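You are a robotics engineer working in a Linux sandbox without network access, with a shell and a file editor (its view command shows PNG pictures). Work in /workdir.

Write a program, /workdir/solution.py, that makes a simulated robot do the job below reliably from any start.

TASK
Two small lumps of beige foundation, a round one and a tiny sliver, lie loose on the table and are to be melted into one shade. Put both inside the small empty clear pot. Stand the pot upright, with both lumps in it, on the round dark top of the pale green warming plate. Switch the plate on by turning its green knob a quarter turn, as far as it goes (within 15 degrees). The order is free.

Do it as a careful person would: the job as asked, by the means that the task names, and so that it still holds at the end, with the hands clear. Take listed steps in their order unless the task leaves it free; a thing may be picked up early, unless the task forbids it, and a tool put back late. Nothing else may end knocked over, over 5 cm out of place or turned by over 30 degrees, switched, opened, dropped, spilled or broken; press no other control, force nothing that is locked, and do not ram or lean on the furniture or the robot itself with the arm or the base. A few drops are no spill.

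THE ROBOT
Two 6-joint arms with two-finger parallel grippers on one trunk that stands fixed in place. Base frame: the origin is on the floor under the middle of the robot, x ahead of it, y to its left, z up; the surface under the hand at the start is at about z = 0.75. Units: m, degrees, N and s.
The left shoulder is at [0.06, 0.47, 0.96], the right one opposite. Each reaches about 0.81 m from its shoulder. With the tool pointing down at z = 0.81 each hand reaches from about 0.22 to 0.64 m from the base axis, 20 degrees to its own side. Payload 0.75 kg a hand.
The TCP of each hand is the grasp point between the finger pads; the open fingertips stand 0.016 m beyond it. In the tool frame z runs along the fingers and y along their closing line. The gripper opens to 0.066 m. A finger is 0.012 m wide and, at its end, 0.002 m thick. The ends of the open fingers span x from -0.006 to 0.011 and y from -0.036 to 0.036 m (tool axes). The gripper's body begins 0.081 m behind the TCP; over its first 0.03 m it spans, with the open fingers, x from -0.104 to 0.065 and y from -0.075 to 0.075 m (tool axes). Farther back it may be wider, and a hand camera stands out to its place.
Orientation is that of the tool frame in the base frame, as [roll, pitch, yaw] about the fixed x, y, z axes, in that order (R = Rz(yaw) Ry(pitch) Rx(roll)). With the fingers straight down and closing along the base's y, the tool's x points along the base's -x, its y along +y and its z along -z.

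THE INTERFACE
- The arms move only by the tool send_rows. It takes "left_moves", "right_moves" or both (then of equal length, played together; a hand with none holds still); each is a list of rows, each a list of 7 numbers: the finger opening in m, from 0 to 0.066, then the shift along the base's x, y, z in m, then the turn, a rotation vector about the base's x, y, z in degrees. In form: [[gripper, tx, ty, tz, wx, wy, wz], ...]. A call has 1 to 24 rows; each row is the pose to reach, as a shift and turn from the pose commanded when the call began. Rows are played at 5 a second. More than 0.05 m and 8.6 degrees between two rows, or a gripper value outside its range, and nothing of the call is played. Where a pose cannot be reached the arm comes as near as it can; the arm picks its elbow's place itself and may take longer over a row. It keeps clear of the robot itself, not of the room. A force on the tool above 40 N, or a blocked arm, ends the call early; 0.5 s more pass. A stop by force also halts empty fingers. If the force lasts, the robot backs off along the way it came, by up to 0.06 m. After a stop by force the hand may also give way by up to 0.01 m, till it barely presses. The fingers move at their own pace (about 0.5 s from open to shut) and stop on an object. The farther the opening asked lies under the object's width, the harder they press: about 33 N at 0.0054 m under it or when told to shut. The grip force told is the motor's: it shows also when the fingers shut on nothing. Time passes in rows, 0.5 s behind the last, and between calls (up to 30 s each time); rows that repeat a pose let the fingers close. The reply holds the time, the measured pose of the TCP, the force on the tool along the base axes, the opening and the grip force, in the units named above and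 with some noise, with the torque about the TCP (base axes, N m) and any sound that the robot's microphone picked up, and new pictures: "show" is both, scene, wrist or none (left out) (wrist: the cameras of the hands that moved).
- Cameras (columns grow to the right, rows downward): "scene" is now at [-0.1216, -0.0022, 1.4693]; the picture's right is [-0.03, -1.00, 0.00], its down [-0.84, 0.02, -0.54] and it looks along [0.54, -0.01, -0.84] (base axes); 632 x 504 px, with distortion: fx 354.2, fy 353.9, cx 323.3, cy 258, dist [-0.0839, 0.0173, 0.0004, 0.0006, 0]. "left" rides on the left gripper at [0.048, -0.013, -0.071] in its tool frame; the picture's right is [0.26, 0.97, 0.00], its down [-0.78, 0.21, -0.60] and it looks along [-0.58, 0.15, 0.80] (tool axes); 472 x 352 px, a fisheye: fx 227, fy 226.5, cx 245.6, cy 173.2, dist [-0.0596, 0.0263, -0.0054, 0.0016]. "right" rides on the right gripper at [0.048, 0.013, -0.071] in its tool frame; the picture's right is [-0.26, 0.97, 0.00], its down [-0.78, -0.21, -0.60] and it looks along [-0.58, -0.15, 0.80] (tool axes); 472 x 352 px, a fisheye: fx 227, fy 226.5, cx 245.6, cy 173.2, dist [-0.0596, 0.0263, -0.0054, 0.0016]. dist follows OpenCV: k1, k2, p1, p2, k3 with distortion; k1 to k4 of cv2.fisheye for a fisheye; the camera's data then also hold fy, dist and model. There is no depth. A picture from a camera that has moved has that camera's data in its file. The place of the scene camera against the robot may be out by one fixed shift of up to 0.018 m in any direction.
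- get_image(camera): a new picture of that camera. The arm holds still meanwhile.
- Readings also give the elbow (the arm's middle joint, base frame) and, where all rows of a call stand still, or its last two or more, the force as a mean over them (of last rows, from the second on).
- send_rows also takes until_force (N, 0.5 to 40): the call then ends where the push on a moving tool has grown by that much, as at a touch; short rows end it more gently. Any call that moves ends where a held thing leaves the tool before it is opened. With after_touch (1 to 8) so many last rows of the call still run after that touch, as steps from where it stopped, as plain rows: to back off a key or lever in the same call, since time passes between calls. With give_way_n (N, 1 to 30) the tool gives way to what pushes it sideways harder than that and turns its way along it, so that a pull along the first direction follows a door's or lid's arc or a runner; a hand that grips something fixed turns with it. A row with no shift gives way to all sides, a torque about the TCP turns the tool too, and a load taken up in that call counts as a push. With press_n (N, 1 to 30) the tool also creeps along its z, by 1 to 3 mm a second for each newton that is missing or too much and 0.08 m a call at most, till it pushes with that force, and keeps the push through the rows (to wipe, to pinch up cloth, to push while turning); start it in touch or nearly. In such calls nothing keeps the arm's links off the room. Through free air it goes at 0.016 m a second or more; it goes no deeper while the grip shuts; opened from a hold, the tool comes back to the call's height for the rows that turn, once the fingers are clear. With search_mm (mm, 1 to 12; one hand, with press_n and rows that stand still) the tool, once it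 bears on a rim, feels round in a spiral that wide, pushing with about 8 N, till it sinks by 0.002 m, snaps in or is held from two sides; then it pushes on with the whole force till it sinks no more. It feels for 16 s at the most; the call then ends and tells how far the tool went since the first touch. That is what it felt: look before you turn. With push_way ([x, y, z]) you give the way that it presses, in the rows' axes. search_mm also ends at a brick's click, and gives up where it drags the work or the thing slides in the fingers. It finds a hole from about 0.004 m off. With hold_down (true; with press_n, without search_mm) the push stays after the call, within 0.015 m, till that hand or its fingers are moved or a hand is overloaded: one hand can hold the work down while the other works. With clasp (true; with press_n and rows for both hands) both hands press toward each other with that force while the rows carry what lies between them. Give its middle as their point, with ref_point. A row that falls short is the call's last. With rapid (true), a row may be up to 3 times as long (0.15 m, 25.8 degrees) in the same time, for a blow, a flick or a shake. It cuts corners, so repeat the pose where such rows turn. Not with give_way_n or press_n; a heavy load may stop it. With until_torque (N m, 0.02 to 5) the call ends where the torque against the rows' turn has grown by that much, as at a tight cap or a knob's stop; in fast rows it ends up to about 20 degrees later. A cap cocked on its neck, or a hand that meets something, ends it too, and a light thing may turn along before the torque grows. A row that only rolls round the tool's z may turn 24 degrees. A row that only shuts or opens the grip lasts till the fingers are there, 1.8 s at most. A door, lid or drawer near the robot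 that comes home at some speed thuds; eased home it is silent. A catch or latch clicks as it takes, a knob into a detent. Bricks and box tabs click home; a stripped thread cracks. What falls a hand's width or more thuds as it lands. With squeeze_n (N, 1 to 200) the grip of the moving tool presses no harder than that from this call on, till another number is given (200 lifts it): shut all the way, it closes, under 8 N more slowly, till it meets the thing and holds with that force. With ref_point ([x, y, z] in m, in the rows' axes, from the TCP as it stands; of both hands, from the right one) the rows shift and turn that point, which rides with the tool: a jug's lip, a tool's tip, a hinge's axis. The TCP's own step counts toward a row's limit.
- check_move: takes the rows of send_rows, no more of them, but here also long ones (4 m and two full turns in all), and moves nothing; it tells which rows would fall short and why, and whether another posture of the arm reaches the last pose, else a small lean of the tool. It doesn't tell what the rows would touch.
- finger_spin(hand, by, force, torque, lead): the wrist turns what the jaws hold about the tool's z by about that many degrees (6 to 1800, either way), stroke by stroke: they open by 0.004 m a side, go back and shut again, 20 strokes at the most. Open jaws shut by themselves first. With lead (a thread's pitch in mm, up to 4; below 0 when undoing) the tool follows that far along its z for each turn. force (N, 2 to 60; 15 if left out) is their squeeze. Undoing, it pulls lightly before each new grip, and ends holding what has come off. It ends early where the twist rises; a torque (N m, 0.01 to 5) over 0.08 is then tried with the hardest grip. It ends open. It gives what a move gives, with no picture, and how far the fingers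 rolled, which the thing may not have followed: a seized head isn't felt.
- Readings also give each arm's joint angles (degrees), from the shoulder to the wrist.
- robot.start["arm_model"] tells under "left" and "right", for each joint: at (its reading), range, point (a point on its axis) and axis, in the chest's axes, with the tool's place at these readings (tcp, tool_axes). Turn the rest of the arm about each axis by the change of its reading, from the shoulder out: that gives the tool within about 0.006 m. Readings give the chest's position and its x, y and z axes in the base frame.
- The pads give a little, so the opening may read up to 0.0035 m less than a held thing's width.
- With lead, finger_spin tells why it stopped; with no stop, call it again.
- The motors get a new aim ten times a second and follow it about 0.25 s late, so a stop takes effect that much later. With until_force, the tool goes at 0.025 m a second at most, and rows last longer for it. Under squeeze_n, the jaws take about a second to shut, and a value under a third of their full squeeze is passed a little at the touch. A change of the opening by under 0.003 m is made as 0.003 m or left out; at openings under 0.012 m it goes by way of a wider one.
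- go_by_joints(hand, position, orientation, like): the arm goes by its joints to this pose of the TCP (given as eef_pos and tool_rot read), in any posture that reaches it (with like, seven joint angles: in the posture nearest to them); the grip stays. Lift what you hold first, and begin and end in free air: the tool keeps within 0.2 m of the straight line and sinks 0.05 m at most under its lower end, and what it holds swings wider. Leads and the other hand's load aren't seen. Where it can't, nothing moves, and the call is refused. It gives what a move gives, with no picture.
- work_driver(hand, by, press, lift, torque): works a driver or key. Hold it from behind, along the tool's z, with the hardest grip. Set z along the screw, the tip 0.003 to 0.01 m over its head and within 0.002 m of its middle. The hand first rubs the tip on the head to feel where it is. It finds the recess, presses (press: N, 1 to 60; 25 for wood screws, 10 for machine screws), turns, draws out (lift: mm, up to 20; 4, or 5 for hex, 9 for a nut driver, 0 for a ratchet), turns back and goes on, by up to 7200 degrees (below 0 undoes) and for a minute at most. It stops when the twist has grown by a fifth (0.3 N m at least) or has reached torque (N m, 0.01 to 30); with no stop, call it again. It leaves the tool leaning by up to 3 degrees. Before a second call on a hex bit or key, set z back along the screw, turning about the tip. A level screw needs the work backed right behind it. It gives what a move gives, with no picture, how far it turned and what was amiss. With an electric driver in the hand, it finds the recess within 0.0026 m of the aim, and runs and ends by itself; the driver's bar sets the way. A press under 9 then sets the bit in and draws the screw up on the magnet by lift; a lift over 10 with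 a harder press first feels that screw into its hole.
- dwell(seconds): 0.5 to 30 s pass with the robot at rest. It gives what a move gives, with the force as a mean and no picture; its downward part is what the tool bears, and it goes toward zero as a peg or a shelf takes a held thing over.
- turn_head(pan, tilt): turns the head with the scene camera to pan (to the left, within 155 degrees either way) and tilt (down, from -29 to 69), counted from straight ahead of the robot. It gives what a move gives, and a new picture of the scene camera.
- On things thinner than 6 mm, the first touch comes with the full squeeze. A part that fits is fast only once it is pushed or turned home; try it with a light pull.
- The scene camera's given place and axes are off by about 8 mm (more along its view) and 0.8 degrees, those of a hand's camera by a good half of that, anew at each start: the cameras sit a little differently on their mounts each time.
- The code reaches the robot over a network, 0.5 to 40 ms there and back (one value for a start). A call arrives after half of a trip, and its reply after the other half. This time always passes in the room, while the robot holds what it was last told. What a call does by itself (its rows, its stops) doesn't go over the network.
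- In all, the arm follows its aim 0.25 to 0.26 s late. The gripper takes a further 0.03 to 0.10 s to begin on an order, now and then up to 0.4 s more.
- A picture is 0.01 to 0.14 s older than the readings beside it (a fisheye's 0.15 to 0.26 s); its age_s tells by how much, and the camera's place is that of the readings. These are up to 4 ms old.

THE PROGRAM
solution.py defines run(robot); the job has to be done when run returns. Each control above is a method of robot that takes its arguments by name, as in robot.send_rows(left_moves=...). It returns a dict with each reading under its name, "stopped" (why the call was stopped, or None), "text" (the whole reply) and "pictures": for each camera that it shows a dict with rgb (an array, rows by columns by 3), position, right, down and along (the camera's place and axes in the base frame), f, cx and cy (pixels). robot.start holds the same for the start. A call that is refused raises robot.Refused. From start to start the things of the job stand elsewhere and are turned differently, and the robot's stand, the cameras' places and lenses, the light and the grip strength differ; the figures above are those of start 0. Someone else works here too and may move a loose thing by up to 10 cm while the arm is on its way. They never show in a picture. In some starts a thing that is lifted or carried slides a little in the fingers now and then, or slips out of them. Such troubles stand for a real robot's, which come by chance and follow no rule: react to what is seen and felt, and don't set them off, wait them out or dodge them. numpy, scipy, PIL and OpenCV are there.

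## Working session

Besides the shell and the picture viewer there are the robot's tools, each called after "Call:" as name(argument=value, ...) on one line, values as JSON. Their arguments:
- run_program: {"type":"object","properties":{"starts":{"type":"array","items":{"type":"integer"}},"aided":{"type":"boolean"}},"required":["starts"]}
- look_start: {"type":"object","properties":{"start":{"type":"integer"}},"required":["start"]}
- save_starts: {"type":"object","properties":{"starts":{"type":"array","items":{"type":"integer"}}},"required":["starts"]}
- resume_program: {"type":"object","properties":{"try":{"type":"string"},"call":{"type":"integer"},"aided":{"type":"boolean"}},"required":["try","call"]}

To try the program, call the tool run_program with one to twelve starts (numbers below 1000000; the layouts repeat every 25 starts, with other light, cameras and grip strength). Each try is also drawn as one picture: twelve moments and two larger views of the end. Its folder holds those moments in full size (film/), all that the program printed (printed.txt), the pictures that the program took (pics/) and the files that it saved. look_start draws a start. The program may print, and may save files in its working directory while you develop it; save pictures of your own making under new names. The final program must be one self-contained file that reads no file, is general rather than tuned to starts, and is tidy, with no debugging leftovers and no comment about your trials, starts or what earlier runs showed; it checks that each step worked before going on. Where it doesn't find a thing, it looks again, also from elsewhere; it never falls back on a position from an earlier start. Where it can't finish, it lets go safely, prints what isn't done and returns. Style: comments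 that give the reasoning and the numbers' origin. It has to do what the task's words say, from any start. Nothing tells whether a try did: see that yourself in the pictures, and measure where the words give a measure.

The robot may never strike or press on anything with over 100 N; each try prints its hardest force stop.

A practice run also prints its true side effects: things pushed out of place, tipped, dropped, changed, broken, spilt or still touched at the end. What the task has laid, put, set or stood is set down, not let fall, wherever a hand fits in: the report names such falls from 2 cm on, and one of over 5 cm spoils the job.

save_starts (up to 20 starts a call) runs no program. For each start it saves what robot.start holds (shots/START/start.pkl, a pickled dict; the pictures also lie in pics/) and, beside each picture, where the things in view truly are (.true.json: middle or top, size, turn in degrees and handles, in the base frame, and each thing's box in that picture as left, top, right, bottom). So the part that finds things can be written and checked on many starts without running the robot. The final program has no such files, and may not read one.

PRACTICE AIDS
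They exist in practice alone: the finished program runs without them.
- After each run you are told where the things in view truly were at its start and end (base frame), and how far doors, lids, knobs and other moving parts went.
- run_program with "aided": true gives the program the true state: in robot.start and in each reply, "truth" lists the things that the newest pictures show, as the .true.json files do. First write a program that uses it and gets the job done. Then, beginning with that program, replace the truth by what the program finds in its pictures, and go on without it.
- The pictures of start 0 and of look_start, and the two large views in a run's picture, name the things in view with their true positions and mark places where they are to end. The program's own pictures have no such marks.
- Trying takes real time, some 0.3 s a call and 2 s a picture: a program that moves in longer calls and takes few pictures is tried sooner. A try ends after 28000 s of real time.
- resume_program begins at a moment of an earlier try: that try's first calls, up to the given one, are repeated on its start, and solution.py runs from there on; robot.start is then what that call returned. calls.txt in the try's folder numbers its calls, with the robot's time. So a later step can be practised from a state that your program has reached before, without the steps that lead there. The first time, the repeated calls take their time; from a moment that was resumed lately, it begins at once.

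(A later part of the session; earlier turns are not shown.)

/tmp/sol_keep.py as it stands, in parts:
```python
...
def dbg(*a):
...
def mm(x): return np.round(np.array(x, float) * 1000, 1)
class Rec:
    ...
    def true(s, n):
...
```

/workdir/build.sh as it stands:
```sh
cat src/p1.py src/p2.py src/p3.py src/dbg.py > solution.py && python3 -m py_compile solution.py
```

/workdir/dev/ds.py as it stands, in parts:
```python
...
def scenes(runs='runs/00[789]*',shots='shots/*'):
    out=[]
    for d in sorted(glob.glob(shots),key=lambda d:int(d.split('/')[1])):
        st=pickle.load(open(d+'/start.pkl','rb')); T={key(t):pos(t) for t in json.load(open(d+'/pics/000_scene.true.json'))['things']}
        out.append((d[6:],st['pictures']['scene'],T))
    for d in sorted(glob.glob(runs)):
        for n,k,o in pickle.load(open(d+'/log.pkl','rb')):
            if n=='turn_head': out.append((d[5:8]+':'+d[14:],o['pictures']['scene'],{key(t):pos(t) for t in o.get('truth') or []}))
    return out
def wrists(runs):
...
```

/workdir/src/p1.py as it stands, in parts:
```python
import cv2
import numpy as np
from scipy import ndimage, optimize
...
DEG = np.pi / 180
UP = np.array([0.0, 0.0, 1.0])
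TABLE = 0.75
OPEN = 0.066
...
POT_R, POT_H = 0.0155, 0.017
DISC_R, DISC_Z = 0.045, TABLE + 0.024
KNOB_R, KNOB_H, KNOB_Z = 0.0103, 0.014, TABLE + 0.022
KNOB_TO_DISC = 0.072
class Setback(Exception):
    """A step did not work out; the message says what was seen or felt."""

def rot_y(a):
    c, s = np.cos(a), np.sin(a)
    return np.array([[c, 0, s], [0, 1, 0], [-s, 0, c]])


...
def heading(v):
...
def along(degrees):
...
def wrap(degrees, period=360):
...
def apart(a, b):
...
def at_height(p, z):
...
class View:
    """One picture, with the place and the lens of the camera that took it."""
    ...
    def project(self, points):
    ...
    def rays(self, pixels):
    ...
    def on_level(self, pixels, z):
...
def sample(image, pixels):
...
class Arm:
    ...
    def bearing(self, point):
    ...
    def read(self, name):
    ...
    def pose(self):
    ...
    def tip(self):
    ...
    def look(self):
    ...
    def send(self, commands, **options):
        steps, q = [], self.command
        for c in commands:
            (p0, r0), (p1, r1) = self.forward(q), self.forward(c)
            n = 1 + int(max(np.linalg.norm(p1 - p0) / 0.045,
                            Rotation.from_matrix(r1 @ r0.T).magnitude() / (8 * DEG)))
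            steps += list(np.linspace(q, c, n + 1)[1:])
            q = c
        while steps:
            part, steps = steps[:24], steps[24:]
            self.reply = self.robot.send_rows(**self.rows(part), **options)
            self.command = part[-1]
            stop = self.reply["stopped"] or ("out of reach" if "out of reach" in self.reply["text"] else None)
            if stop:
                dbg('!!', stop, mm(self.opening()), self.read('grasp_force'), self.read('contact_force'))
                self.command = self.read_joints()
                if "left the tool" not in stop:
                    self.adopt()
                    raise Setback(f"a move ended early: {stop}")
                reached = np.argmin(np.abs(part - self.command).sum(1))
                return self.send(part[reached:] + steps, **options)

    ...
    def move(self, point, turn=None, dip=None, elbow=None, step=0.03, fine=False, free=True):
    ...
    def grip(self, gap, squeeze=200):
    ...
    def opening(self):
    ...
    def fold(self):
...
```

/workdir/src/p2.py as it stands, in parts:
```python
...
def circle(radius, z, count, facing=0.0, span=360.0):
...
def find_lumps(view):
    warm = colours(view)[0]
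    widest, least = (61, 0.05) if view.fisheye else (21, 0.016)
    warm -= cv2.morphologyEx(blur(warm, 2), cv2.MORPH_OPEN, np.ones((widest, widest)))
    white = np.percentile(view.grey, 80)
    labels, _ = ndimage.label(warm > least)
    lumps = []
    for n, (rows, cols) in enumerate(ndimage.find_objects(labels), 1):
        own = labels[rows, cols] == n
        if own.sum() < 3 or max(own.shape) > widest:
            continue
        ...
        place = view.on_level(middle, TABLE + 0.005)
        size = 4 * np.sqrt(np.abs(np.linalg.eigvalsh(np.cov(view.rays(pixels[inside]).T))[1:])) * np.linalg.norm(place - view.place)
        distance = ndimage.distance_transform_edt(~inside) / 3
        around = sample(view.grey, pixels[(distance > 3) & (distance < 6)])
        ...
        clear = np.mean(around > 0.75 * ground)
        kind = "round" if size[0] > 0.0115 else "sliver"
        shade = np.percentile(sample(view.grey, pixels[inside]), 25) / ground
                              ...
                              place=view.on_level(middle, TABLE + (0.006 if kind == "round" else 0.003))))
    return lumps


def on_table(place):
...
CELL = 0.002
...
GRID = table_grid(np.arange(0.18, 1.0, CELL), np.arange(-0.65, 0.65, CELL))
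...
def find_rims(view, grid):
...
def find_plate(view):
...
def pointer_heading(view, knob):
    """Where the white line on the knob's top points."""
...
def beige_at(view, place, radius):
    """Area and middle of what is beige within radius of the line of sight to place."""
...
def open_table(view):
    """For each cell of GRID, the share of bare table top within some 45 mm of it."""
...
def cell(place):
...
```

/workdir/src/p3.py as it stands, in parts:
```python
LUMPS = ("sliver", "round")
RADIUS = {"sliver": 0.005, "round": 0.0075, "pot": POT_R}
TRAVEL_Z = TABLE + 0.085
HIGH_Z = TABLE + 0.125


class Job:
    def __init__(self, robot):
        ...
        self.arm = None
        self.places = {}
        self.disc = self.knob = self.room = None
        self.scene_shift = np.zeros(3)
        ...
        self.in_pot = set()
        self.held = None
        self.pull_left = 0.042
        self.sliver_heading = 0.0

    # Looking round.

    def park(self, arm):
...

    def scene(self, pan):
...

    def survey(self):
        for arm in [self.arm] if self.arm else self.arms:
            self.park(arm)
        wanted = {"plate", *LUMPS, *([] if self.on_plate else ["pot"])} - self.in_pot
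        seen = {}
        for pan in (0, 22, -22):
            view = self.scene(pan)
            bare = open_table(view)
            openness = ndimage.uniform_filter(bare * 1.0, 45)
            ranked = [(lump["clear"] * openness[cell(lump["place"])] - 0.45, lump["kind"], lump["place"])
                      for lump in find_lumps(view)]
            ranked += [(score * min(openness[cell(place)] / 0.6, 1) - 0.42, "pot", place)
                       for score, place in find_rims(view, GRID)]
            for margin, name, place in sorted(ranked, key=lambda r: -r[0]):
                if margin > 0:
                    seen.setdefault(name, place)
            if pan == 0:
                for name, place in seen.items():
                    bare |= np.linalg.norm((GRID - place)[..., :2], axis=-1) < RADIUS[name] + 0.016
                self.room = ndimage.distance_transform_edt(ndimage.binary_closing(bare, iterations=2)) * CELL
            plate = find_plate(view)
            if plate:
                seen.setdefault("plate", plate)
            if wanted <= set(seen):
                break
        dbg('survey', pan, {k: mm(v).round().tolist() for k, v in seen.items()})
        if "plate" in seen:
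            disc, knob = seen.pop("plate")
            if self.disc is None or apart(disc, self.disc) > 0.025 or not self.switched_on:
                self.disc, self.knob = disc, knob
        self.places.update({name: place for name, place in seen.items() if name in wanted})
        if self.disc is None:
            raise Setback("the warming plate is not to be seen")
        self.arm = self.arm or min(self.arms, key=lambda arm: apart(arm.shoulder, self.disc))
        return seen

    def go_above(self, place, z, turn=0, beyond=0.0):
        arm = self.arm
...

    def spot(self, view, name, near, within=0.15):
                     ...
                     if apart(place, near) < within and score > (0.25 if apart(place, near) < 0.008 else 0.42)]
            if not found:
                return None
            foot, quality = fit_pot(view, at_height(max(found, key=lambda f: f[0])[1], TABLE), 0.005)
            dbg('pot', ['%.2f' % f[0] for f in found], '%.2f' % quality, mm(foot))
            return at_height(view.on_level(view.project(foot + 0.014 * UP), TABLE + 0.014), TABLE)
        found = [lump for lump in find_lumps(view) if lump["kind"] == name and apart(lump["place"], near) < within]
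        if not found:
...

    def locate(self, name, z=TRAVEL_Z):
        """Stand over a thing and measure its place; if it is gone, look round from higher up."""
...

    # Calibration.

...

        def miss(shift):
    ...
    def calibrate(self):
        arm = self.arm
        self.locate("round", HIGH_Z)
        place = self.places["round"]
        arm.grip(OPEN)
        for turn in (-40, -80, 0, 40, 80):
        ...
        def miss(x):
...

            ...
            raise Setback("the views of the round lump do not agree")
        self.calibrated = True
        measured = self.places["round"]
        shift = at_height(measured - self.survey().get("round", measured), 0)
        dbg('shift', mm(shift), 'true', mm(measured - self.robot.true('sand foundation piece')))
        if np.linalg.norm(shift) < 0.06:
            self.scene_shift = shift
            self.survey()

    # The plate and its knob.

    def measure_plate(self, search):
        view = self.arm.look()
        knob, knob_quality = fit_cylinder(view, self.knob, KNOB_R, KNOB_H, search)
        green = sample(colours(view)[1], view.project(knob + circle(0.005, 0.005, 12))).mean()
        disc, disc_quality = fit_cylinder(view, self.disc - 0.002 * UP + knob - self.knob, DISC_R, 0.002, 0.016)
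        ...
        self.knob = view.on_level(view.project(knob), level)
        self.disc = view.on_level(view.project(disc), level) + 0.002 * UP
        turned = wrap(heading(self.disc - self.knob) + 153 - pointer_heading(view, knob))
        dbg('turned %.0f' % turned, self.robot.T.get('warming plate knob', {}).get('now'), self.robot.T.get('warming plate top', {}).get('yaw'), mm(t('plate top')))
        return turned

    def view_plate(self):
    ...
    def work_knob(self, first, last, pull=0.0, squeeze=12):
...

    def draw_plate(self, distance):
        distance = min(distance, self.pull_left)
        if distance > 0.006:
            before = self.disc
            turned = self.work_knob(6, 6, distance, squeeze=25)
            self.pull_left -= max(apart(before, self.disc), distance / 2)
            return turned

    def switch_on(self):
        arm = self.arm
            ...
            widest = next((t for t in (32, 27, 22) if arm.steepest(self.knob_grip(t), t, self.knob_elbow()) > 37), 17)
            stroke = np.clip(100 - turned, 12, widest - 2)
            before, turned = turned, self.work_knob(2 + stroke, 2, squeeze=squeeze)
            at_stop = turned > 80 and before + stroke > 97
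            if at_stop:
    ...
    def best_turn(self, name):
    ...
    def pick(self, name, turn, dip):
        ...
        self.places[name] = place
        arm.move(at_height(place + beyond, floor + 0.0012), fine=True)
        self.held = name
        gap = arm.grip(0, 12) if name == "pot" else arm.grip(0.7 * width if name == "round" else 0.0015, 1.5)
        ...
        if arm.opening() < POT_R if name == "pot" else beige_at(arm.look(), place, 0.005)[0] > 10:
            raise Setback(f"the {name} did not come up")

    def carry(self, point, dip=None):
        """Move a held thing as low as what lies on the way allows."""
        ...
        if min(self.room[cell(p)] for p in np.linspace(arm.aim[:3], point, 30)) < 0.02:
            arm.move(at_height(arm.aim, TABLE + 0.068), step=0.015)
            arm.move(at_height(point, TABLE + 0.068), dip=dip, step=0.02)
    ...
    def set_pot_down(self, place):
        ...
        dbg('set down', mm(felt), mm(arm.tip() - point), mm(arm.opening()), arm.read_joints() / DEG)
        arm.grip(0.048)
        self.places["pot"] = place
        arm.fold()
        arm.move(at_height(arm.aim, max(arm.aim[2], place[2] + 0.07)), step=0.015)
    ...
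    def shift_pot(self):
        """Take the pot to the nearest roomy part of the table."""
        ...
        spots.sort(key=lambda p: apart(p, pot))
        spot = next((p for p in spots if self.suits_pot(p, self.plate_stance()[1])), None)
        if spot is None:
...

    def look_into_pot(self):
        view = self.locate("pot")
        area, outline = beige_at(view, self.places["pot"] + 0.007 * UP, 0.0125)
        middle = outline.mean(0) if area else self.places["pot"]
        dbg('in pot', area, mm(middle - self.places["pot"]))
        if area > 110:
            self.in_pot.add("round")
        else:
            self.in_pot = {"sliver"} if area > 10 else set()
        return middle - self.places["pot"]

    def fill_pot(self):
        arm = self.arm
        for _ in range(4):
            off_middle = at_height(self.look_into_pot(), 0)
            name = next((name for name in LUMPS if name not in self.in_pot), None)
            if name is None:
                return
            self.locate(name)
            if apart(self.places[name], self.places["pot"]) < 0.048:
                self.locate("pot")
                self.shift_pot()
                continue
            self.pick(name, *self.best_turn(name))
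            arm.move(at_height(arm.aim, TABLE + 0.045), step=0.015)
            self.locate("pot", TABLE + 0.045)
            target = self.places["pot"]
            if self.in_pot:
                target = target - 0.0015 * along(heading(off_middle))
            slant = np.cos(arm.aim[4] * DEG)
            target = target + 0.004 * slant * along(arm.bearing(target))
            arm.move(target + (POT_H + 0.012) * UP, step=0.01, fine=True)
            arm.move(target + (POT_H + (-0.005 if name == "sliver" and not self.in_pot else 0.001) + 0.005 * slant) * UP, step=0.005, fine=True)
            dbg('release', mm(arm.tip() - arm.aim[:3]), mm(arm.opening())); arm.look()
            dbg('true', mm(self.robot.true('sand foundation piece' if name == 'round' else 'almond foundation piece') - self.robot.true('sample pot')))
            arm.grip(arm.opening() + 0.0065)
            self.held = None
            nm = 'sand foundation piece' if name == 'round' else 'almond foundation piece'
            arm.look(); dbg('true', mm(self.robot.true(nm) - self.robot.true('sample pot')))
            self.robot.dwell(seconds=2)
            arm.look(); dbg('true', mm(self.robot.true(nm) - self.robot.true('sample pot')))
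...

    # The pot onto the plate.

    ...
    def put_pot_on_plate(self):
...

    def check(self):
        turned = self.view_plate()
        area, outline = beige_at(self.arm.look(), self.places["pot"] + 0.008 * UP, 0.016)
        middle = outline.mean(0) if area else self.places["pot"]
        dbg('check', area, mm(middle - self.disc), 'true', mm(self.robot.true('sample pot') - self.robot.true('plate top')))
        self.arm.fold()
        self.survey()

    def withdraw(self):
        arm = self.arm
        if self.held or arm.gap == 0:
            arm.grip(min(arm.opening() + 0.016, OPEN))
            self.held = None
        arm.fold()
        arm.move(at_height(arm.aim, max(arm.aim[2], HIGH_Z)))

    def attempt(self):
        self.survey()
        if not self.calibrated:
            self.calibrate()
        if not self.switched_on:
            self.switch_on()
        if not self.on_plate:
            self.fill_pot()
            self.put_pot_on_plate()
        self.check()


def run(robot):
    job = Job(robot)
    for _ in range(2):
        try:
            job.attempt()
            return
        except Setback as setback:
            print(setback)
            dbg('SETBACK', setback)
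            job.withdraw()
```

```bash
cd /workdir && cat > dev/e4.py <<'E'
import sys; sys.path.insert(0,'dev')
from ds import *
exec(open('src/p1.py').read()+open('src/p2.py').read())
S={'s':[],'r':[]}; miss=[]; false=[]
for lab,p,T,TT in wrists(sys.argv[1]):
    if 'tcp' not in p or p['tcp'][2]<0.84: continue
    v=View(p); L=find_lumps(v); used=set()
    for k,n in (('s','almond foundation piece'),('r','sand foundation piece')):
        if n in T and T[n][2]<0.758 and ('sample pot' not in T or apart(T[n],T['sample pot'])>0.016):
            c=[i for i,l in enumerate(L) if apart(l['place'],T[n])<0.028]
            if c:
                used|=set(c); l=L[c[0]]
                S[k].append((np.sqrt(l['size'].prod())*1000,l['size'][0]*1000,l['size'][1]*1000,l['shade'],l['clear'],apart(T[n],p['tcp'])*1000))
            elif apart(T[n],p['tcp'])<0.05: miss.append((lab,k))
    false+=[(lab,l['kind'],l['place'].round(3),(l['size']*1000).round(1),round(l['clear'],2)) for i,l in enumerate(L) if i not in used and apart(l['place'],p['tcp'])<0.16]
for k in S:
    a=np.array(S[k]); print(k,len(a)); print(np.percentile(a[a[:,5]<50],[0,5,50,95,100],axis=0)); print(np.percentile(a[(a[:,5]>=50)&(a[:,5]<160)],[0,5,50,95,100],axis=0))
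print(miss); print(*false[:20],sep='\n')
E
python3 dev/e4.py 'runs/0[12][01]*'
```

```text
s 83
[[ 5.84  3.22  8.82  0.55  0.9   4.88]
 [ 5.9   3.82  8.94  0.56  0.95  7.61]
 [ 7.66  4.55 11.92  0.63  1.   22.71]
 [12.02  9.46 17.6   0.71  1.   40.11]
 [12.04  9.48 17.72  0.72  1.   45.97]]
[[  4.9    4.03   5.59   0.42   0.82  50.7 ]
 [  6.26   4.26   8.4    0.45   0.88  54.81]
 [  6.81   4.99   9.86   0.59   1.    78.48]
 [ 11.53   8.9   15.17   0.67   1.   124.16]
 [ 11.74   9.15  15.5    0.71   1.   138.01]]
r 136
[[11.72  8.4  15.05  0.4   0.62  2.91]
 [14.55 14.04 15.11  0.41  0.8   3.3 ]
 [15.21 14.57 15.85  0.61  1.   22.96]
 [16.95 15.64 18.12  0.66  1.   48.98]
 [17.44 16.9  18.83  0.69  1.   49.82]]
[[ 13.29  10.04  16.23   0.38   0.61  51.52]
 [ 13.99  11.22  16.34   0.39   0.62  54.29]
 [ 16.02  15.26  17.04   0.46   1.    62.38]
 [ 16.75  15.92  17.89   0.58   1.   131.67]
 [ 16.9   16.22  18.68   0.58   1.   135.23]]
[('021:0:173', 's'), ('021:10:153', 's'), ('021:10:158', 's'), ('021:10:169', 's'), ('021:10:180', 's'), ('021:24:130', 's'), ('021:24:135', 's'), ('021:24:144', 's'), ('021:24:148', 's'), ('021:24:157', 's'), ('021:24:161', 's')]
('010:0:124', 'sliver', array([0.46, 0.26, 0.75]), array([2.5, 3.1]), np.float64(0.69))
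('010:0:158', 'sliver', array([0.37, 0.19, 0.75]), array([ 5.7, 17.7]), np.float64(1.0))
('010:0:160', 'sliver', array([0.37, 0.19, 0.75]), array([ 6.4, 17.5]), np.float64(0.98))
('010:0:160', 'sliver', array([0.44, 0.24, 0.75]), array([1.5, 3.1]), np.float64(0.7))
('010:0:160', 'sliver', array([0.44, 0.24, 0.75]), array([2. , 6.8]), np.float64(0.84))
('010:0:162', 'sliver', array([0.36, 0.2 , 0.75]), array([ 5.3, 16.2]), np.float64(0.83))
('010:0:195', 'sliver', array([0.37, 0.19, 0.75]), array([ 6.5, 17.5]), np.float64(0.99))
('010:0:195', 'sliver', array([0.44, 0.24, 0.75]), array([2.4, 8.3]), np.float64(0.65))
('010:0:195', 'sliver', array([0.44, 0.23, 0.75]), array([2.1, 3.9]), np.float64(0.92))
('010:0:438', 'sliver', array([0.36, 0.19, 0.75]), array([ 5.7, 16.3]), np.float64(1.0))
('010:0:440', 'sliver', array([0.37, 0.19, 0.75]), array([ 5.5, 17.9]), np.float64(1.0))
('010:0:451', 'sliver', array([0.36, 0.19, 0.75]), array([ 5.6, 14.6]), np.float64(1.0))
('010:3:137', 'sliver', array([0.27, 0.05, 0.75]), array([ 3.4, 13.1]), np.float64(0.9))
('010:3:139', 'sliver', array([0.26, 0.05, 0.75]), array([ 3.1, 12. ]), np.float64(0.93))
('010:3:141', 'sliver', array([0.27, 0.06, 0.75]), array([ 3.6, 11.8]), np.float64(0.86))
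('010:3:143', 'sliver', array([0.27, 0.05, 0.75]), array([ 3.4, 11. ]), np.float64(0.88))
('010:3:179', 'sliver', array([0.34, 0.06, 0.75]), array([ 3.6, 12.8]), np.float64(0.86))
('010:3:181', 'sliver', array([0.35, 0.06, 0.75]), array([ 4.5, 13.9]), np.float64(0.9))
('010:3:183', 'sliver', array([0.34, 0.06, 0.75]), array([ 3.3, 11.9]), np.float64(0.91))
('010:3:185', 'sliver', array([0.34, 0.06, 0.75]), array([ 3.7, 12.2]), np.float64(0.87))
```

```bash
cd /workdir && cp -r src src_old1 && python3 - <<'E'
s=open('src/p1.py').read()
s=s.replace('''                if "left the tool" not in stop:
''','''                if "left the tool" not in stop or self.gap == 0:
''')
open('src/p1.py','w').write(s)
s=open('src/p2.py').read()
a=s.index('        kind = "round" if size[0]'); b=s.index('    return lumps')
s=s[:a]+'''        across = np.sqrt(size.prod())
        kind = "round" if across > 0.013 else "sliver"
        shade = np.percentile(sample(view.grey, pixels[inside]), 25) / ground
        if (across > smallest and size[1] < 0.024 and clear > 0.6
                and ground > 0.5 * white and shade < 0.9 and on_table(place)):
            lumps.append(dict(kind=kind, pixel=middle, size=size, pixels=pixels[inside], clear=clear, level=level, shade=shade,
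                              place=view.on_level(middle, TABLE + (0.006 if kind == "round" else 0.003))))
'''+s[b:]
s=s.replace("widest, least = (61, 0.05) if view.fisheye else (21, 0.016)","widest, least, smallest = (61, 0.05, 0.0048) if view.fisheye else (21, 0.016, 0.003)")
open('src/p2.py','w').write(s)
E
cat > dev/e5.py <<'E'
import sys; sys.path.insert(0,'dev')
from ds import *
exec(open('src/p1.py').read()+open('src/p2.py').read())
S={'s':[],'r':[]}
for lab,p,T in scenes(sys.argv[1], sys.argv[2]):
    v=View(p); L=find_lumps(v)
    for k,n in (('s','almond foundation piece'),('r','sand foundation piece')):
        if n in T and T[n][2]<0.758 and ('sample pot' not in T or apart(T[n],T['sample pot'])>0.016):
            c=[l for l in L if apart(l['place'],T[n])<0.04]
            if c: l=min(c,key=lambda l:apart(l['place'],T[n])); S[k].append((np.sqrt(l['size'].prod())*1000,*(l['size']*1000)))
            else: print('miss',lab,k)
for k in S: print(k,len(S[k])); print(np.percentile(S[k],[0,5,50,95,100],axis=0))
E
python3 dev/e5.py 'runs/0[012][01789]*_start*[0-9]' 'shots/*' 2>&1 | tail -30
```

```text
Traceback (most recent call last):
  File "/workdir/dev/e5.py", line 5, in <module>
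    for lab,p,T in scenes(sys.argv[1], sys.argv[2]):
                   ~~~~~~^^^^^^^^^^^^^^^^^^^^^^^^^^
  File "/workdir/dev/ds.py", line 13, in scenes
    for n,k,o in pickle.load(open(d+'/log.pkl','rb')):
                             ~~~~^^^^^^^^^^^^^^^^^^^
FileNotFoundError: [Errno 2] No such file or directory: 'runs/017_start0/log.pkl'
```

```bash
cd /workdir && python3 - <<'E'
s=open('dev/ds.py').read()
s=s.replace("for d in sorted(glob.glob(runs)):\n","for d in sorted(glob.glob(runs)):\n        if not os.path.exists(d+'/log.pkl'): continue\n")
open('dev/ds.py','w').write(s)
E
python3 dev/e5.py 'runs/0[012][01789]*_start*[0-9]' 'shots/*' 2>&1 | tail -30
```

```text
miss 1 s
miss 1 r
miss 13 s
s 70
[[ 8.83  7.43  9.95]
 [ 9.06  7.83 10.2 ]
 [ 9.76  8.86 11.03]
 [12.32 10.71 14.24]
 [15.56 13.69 17.69]]
r 85
[[15.3  14.27 16.06]
 [15.61 14.55 16.52]
 [16.24 15.36 17.24]
 [17.39 16.38 18.53]
 [17.69 16.64 18.8 ]]
```

```bash
cd /workdir && python3 - <<'E'
s=open('src/p2.py').read()
s=s.replace('''        size = 4 * np.sqrt(np.abs(np.linalg.eigvalsh(np.cov(view.rays(pixels[inside]).T))[1:])) * np.linalg.norm(place - view.place)
''','''        spread = np.linalg.eigvalsh(np.cov(view.rays(pixels[inside]).T))[1:] - (0.8 / view.focal[0]) ** 2
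        size = 4 * np.sqrt(np.maximum(spread, 0)) * np.linalg.norm(place - view.place)
''').replace("(61, 0.05, 0.0048) if view.fisheye else (21, 0.016, 0.003)","(61, 0.05, 0.004) if view.fisheye else (21, 0.016, 0.0)").replace("across > smallest","across >= smallest")
open('src/p2.py','w').write(s)

s=open('src/p3.py').read()
def sub(start, end, new):
    global s
    a=s.index(start); b=s.index(end, a) if end else len(s)
    s=s[:a]+new+s[b:]
sub("        self.places = {}\n","    # Looking round.",'''        self.sightings = []
        self.places = {}
        self.disc = self.knob = self.disc_home = self.room = None
        self.scene_shift = np.zeros(3)
        self.calibrated = self.switched_on = self.on_plate = False
        self.in_pot = set()
        self.sliver_let_go = False
        self.held = None
        self.sliver_heading = 0.0

''')
sub("    def survey(self):","    def go_above(",'''    def survey(self):
        for arm in [self.arm] if self.arm else self.arms:
            self.park(arm)
        wanted = {*LUMPS, *([] if self.in_pot else ["pot"])} - self.in_pot
        self.sightings, plate = [], None
        for pan in (0, 22, -22):
            view = self.scene(pan)
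            bare = open_table(view)
            openness = ndimage.uniform_filter(bare * 1.0, 45)
            ranked = [(lump["clear"] * openness[cell(lump["place"])] - 0.45, lump["kind"], lump["place"])
                      for lump in find_lumps(view)]
            ranked += [(score * min(openness[cell(place)] / 0.6, 1) - 0.42, "pot", place)
                       for score, place in find_rims(view, GRID)]
            self.sightings += [(name, place) for margin, name, place in sorted(ranked, key=lambda r: -r[0]) if margin > 0]
            if pan == 0:
                for name, place in self.sightings:
                    bare |= np.linalg.norm((GRID - place)[..., :2], axis=-1) < RADIUS["pot" if self.in_pot else name] + 0.016
                self.room = ndimage.distance_transform_edt(ndimage.binary_closing(bare, iterations=2)) * CELL
            plate = plate or find_plate(view)
            if plate and wanted <= {name for name, _ in self.sightings}:
                break
        dbg('survey', pan, [(k, mm(v[:2]).round().tolist()) for k, v in self.sightings], plate and mm(plate)[:, :2].round().tolist())
        for name, place in self.sightings:
            if name not in self.places or not self.sighted(self.places[name], 0.025):
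                self.places[name] = place
        if plate and (self.disc_home is None or apart(plate[0], self.disc) > 0.025):
            self.disc, self.knob = plate
            self.disc_home, self.switched_on = None, False
        if self.disc is None:
            raise Setback("the warming plate is not to be seen")
        self.arm = self.arm or min(self.arms, key=lambda arm: apart(arm.shoulder, self.disc))

    def sighted(self, place, within):
        return any(apart(place, seen) < within for _, seen in self.sightings)

''')
sub("        found = [lump for lump in find_lumps(view) if lump[\"kind\"] == name","        if not found:\n            return None\n        lump =",'''        pot = self.places.get("pot", np.zeros(3))
        found = [lump for lump in find_lumps(view) if lump["kind"] == name and apart(lump["place"], near) < within
                 and (not self.in_pot or apart(lump["place"], pot) > POT_R)]
''')
sub("    def locate(self, name","    # Calibration.",'''    def in_reach(self, place):
        return place[0] > 0.22 and 0.25 < apart(place, self.arm.shoulder) < 0.7

    def locate(self, name, z=TRAVEL_Z):
        """Stand over a thing and measure its place; if it is gone, search the table for it."""
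        home = self.places.get(name, np.array([0.33, self.arm.shoulder[1] / 5, TABLE]))
        sweep = [p for p in [*(home + circle(0.08, 0, 5)), *(home + circle(0.17, 0, 9))] if self.room[cell(p)] > 0.015]
        others = [place for _, place in sorted(self.sightings, key=lambda seen: seen[0] != name)[:4]]
        for place in filter(self.in_reach, [home, *sweep[:5]] if self.held else [home, *others, *sweep]):
            for _ in range(3):
                self.go_above(place, z if apart(place, home) < 0.03 else max(z, CARRY_Z), beyond=0.015)
                view = self.arm.look()
                expected, place = place, self.spot(view, name, place)
                if place is None or not self.in_reach(place):
                    break
                if apart(place, expected) < 0.012:
                    self.places[name] = place
                    return view
        raise NotFound(f"the {name} is not to be found")

''')
sub("        self.locate(\"round\", HIGH_Z)\n","        place = self.places[\"round\"]\n        arm.grip(OPEN)",'''        sighting = next((place for name, place in self.sightings if name == "round"), None)
        self.locate("round", HIGH_Z)
''')
sub("        self.calibrated = True\n","    # The plate and its knob.",'''        measured = self.places["round"]
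        dbg('true', mm(measured - self.robot.true('sand foundation piece')))
        if sighting is not None:
            self.scene_shift += at_height(measured - sighting, 0)
            dbg('shift', mm(self.scene_shift))
            self.places = {}
            self.survey()
            if not self.sighted(measured, 0.006):
                self.scene_shift[:] = 0
                raise Setback("the round lump has moved")
        self.calibrated = True

''')
s=s.replace('''        self.disc = view.on_level(view.project(disc), level) + 0.002 * UP
        turned = wrap(heading(self.disc - self.knob) + 153 - pointer_heading(view, knob))
''','''        facing = heading(view.on_level(view.project(disc), level) - self.knob)
        self.disc = self.knob + KNOB_TO_DISC * along(facing) + (DISC_Z - KNOB_Z) * UP
        if self.disc_home is None:
            self.disc_home = self.disc
        turned = wrap(facing + 153 - pointer_heading(view, knob))
''')
sub("    def draw_plate(self","    def switch_on(",'''    def draw_plate(self, distance):
        distance = min(distance, 0.041 - apart(self.disc, self.disc_home))
        if distance > 0.008:
            self.work_knob(6, 6, distance, squeeze=25)

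''')
s=s.replace("stroke = np.clip(100 - turned, 12, widest - 2)","stroke = np.clip(105 - turned, 12, widest - 2)").replace("before + stroke > 97","before + stroke > 102")
s=s.replace("HIGH_Z = TABLE + 0.125\n","HIGH_Z = TABLE + 0.125\nCARRY_Z = TABLE + 0.068\n").replace("TABLE + 0.068), ","CARRY_Z), ")
s=s.replace('''        arm.move(at_height(place + beyond, floor + 0.0012), fine=True)
''','''        arm.move(at_height(place + beyond, floor + (0.0006 if name == "sliver" else 0.0012)), fine=True)
''')
s=s.replace('''            raise Setback(f"the {name} did not come up")''','''            self.held = None
            raise Setback(f"the {name} did not come up")''')
s=s.replace('''        arm.grip(0.048)
        self.places["pot"] = place
''','''        if arm.opening() < POT_R:
            raise Setback("the pot has slipped out of the fingers")
        arm.grip(0.048)
        self.held, self.places["pot"] = None, place
''')
s=s.replace("spot = next((p for p in spots if","spot = next((p for p in spots[:60:3] if")
sub("    def look_into_pot(self):","    # The pot onto the plate.",'''    def look_into_pot(self):
        view = self.locate("pot")
        pot = self.places["pot"]
        area, outline = beige_at(view, pot + 0.007 * UP, 0.0125)
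        for turn in (-70, 70) if self.sliver_let_go else ():
            if area < 5:
                self.go_above(pot, TABLE + 0.045, turn)
                area, outline = beige_at(self.arm.look(), pot + 0.007 * UP, 0.0125)
        dbg('in pot', area, area and mm(outline.mean(0) - pot), 'true', mm(self.robot.true('almond foundation p') - self.robot.true('sample pot')), mm(self.robot.true('sand foundation p') - self.robot.true('sample pot')))
        self.in_pot.discard("round")
        if area >= 5:
            self.in_pot.add("round" if area > 150 else "sliver")
        return along(heading(outline.mean(0) - pot)) if area >= 5 else np.zeros(3)

    def let_go(self, point):
        arm, pinch, wide = self.arm, self.arm.gap, self.arm.opening() + 0.0065
        for again in range(6):
            arm.move(at_height(point, TABLE + POT_H + 0.012), step=0.01, fine=True)
            arm.move(point, step=0.005, fine=True)
            if again:
                arm.grip(pinch, 1.5)
            dbg('release', mm(arm.tip() - arm.aim[:3]), mm(arm.opening()), 'dip %.0f' % arm.aim[4])
            arm.grip(wide)
            arm.move(at_height(point, TABLE + 0.04), step=0.01)
            half = arm.grip(0.04) / 2
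            view, (tip, tool) = arm.look(), arm.pose()
            clinging = sum(beige_at(view, tip + tool @ [0, side * (half - 0.002), -0.001], 0.008)[0] for side in (-1, 1))
            dbg('clinging', clinging, 'true z', mm(self.robot.true('almond foundation p')[2]))
            if clinging < 3:
                break
            arm.grip(wide)
        self.held = None

    def fill_pot(self):
        arm = self.arm
        taken_side = self.look_into_pot()
        for name in LUMPS:
            if name in self.in_pot:
                continue
            try:
                self.locate(name)
            except NotFound:
                if name == "round" or not self.sliver_let_go:
                    raise
                print("The sliver is not on the table, so it is taken to lie hidden in the pot.")
                self.in_pot.add(name)
                continue
            if apart(self.places[name], self.places["pot"]) < 0.048:
                self.shift_pot()
                self.locate(name)
            self.pick(name, *self.best_turn(name))
            arm.move(at_height(arm.aim, TABLE + 0.045), step=0.015)
            self.locate("pot", TABLE + 0.045)
            slant = np.cos(arm.aim[4] * DEG)
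            depth = 0.005 if name == "sliver" and not self.in_pot else -0.001
            mouth = self.places["pot"] + (POT_H - depth) * UP - 0.0015 * taken_side
            self.sliver_let_go |= name == "sliver"
            self.let_go(mouth + slant * (0.004 * along(arm.bearing(mouth)) + 0.005 * UP))
            self.places[name] = self.places["pot"]
            taken_side = self.look_into_pot()
            if name not in self.in_pot:
                raise Setback(f"the {name} is not to be seen in the pot")

''')
sub("    def check(self):",None,'''    def check(self):
        self.arm.grip(0.048)
        turned = self.view_plate()
        view = self.arm.look()
        self.arm.fold()
        area, outline = beige_at(view, at_height(self.places["pot"], self.disc[2] + 0.009), 0.02)
        dbg('check', area, area and mm(outline.mean(0) - self.disc), 'true', mm(self.robot.true('sample pot') - self.robot.true('plate top')))
        self.switched_on = turned > 80
        self.on_plate = area > 60 and apart(outline.mean(0), self.disc) < DISC_R - POT_R
        if not self.on_plate:
            raise Setback("the filled pot is not to be seen on the plate")
        if not self.switched_on:
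            raise Setback(f"the knob stands at {turned:.0f} degrees")
        self.park(self.arm)

    def put_back(self):
        arm, place = self.arm, at_height(self.places[self.held], TABLE)
        if self.held == "pot" and arm.opening() < POT_R:
            self.places["pot"] = at_height(arm.tip(), TABLE)
            self.on_plate = apart(arm.tip(), self.disc) < DISC_R
            self.in_pot -= set() if self.on_plate else {"sliver"}
            return
        arm.fold()
        self.carry(at_height(place, TABLE + 0.04))
        if self.held == "pot":
            self.set_pot_down(place)
        else:
            self.let_go(place + 0.006 * UP)

    def withdraw(self):
        arm = self.arm
        if self.held:
            self.put_back()
        self.held = None
        arm.grip(max(arm.gap, 0.04))
        arm.fold()
        arm.move(at_height(arm.aim, max(arm.aim[2], HIGH_Z)))

    def attempt(self):
        if self.arm:
            self.withdraw()
        self.survey()
        if not self.calibrated:
            self.calibrate()
        if not self.switched_on:
            self.switch_on()
        if not self.on_plate:
            self.fill_pot()
            self.put_pot_on_plate()
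        self.check()

    def undone(self):
        return ([f"the {name} is not in the pot" for name in LUMPS if name not in self.in_pot]
                + ["the pot is not on the plate"] * (not self.on_plate)
                + ["the plate is not switched on"] * (not self.switched_on))


def run(robot):
    job = Job(robot)
    for _ in range(5):
        try:
            return job.attempt()
        except (Setback, robot.Refused) as setback:
            print(f"Setback: {setback}")
            dbg('SETBACK', setback)
    if job.arm:
        with contextlib.suppress(Setback, robot.Refused):
            job.withdraw()
    print("Not done:", "; ".join(job.undone()) or "the last check")
''')
open('src/p3.py','w').write(s)
s=open('src/p1.py').read()
s=s.replace("import cv2\n","import contextlib\n\nimport cv2\n").replace('''

def rot_y(a):''','''

class NotFound(Setback):
    """A search for a thing came up empty."""


def rot_y(a):''',1)
open('src/p1.py','w').write(s)
E
sh build.sh; python3 dev/e4.py 'runs/0[12][01]*' | cut -c1-200 | head -40;  python3 dev/e5.py 'runs/0[012][01789]*_start*[0-9]' 'shots/*' 2>&1 | tail -30
```

```text
s 104
[[ 4.95  2.35  8.48  0.53  0.9   4.88]
 [ 5.16  2.94  8.64  0.53  0.98 11.  ]
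 [10.1   6.08 14.02  0.6   1.   22.69]
 [12.4   9.12 20.25  0.71  1.   39.86]
 [12.5   9.17 20.37  0.72  1.   45.97]]
[[  5.32   2.66   7.82   0.42   0.74  50.7 ]
 [  5.54   3.08   8.11   0.45   0.84  56.8 ]
 [  6.3    4.2    9.93   0.59   1.    82.8 ]
 [ 11.75   8.31  20.25   0.66   1.   112.97]
 [ 11.86   8.57  20.59   0.71   1.   138.01]]
r 136
[[11.31  7.93 14.76  0.4   0.62  2.91]
 [14.25 13.71 14.81  0.41  0.8   3.3 ]
 [14.99 14.26 15.56  0.61  1.   22.96]
 [16.71 15.39 17.9   0.66  1.   48.98]
 [17.21 16.67 18.62  0.69  1.   49.82]]
[[ 12.93   9.62  15.9    0.38   0.61  51.52]
 [ 13.67  10.86  16.09   0.39   0.62  54.29]
 [ 15.69  14.98  16.78   0.46   1.    62.38]
 [ 16.48  15.62  17.66   0.58   1.   131.67]
 [ 16.63  15.94  18.46   0.58   1.   135.23]]
[]
('010:0:158', 'sliver', array([0.37, 0.19, 0.75]), array([ 5.2, 17.6]), np.float64(1.0))
('010:0:160', 'sliver', array([0.37, 0.19, 0.75]), array([ 5.9, 17.3]), np.float64(0.98))
('010:0:162', 'sliver', array([0.36, 0.2 , 0.75]), array([ 4.3, 15.9]), np.float64(0.83))
('010:0:195', 'sliver', array([0.37, 0.19, 0.75]), array([ 6. , 17.3]), np.float64(0.99))
('010:0:435', 'sliver', array([0.37, 0.19, 0.75]), array([ 5.1, 18. ]), np.float64(1.0))
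('010:0:438', 'sliver', array([0.36, 0.19, 0.75]), array([ 4.7, 16. ]), np.float64(1.0))
('010:0:440', 'sliver', array([0.37, 0.19, 0.75]), array([ 4.9, 17.7]), np.float64(1.0))
('010:0:451', 'sliver', array([0.36, 0.19, 0.75]), array([ 4.5, 14.2]), np.float64(1.0))
('010:3:137', 'sliver', array([0.27, 0.05, 0.75]), array([ 2.4, 12.8]), np.float64(0.9))
('010:3:139', 'sliver', array([0.26, 0.05, 0.75]), array([ 1.8, 11.7]), np.float64(0.93))
('010:3:141', 'sliver', array([0.27, 0.06, 0.75]), array([ 2.7, 11.5]), np.float64(0.86))
('010:3:143', 'sliver', array([0.27, 0.05, 0.75]), array([ 2.4, 10.7]), np.float64(0.88))
('010:3:179', 'sliver', array([0.34, 0.06, 0.75]), array([ 2.6, 12.5]), np.float64(0.86))
('010:3:181', 'sliver', array([0.35, 0.06, 0.75]), array([ 3.6, 13.7]), np.float64(0.9))
('010:3:183', 'sliver', array([0.34, 0.06, 0.75]), array([ 2.3, 11.7]), np.float64(0.91))
('010:3:185', 'sliver', array([0.34, 0.06, 0.75]), array([ 2.7, 11.9]), np.float64(0.87))
('010:3:221', 'sliver', array([0.34, 0.11, 0.75]), array([ 2.7, 12.6]), np.float64(0.87))
miss 1 s
miss 1 r
miss 13 s
s 70
[[ 0.    0.    4.85]
 [ 0.    0.    5.25]
 [ 4.8   2.93  7.4 ]
 [ 8.54  6.45 11.54]
 [11.92  9.62 14.77]]
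r 85
[[12.72 11.49 13.77]
 [13.11 11.68 14.36]
 [13.99 12.84 15.17]
 [14.56 13.54 15.88]
 [14.77 13.8  16.25]]
```

```bash
cd /workdir && sed -i 's|(0.8 / view.focal\[0\]) \*\* 2|(0.7 / view.focal[0]) ** 2|' src/p2.py && sh build.sh
```

```text
(no output)
```

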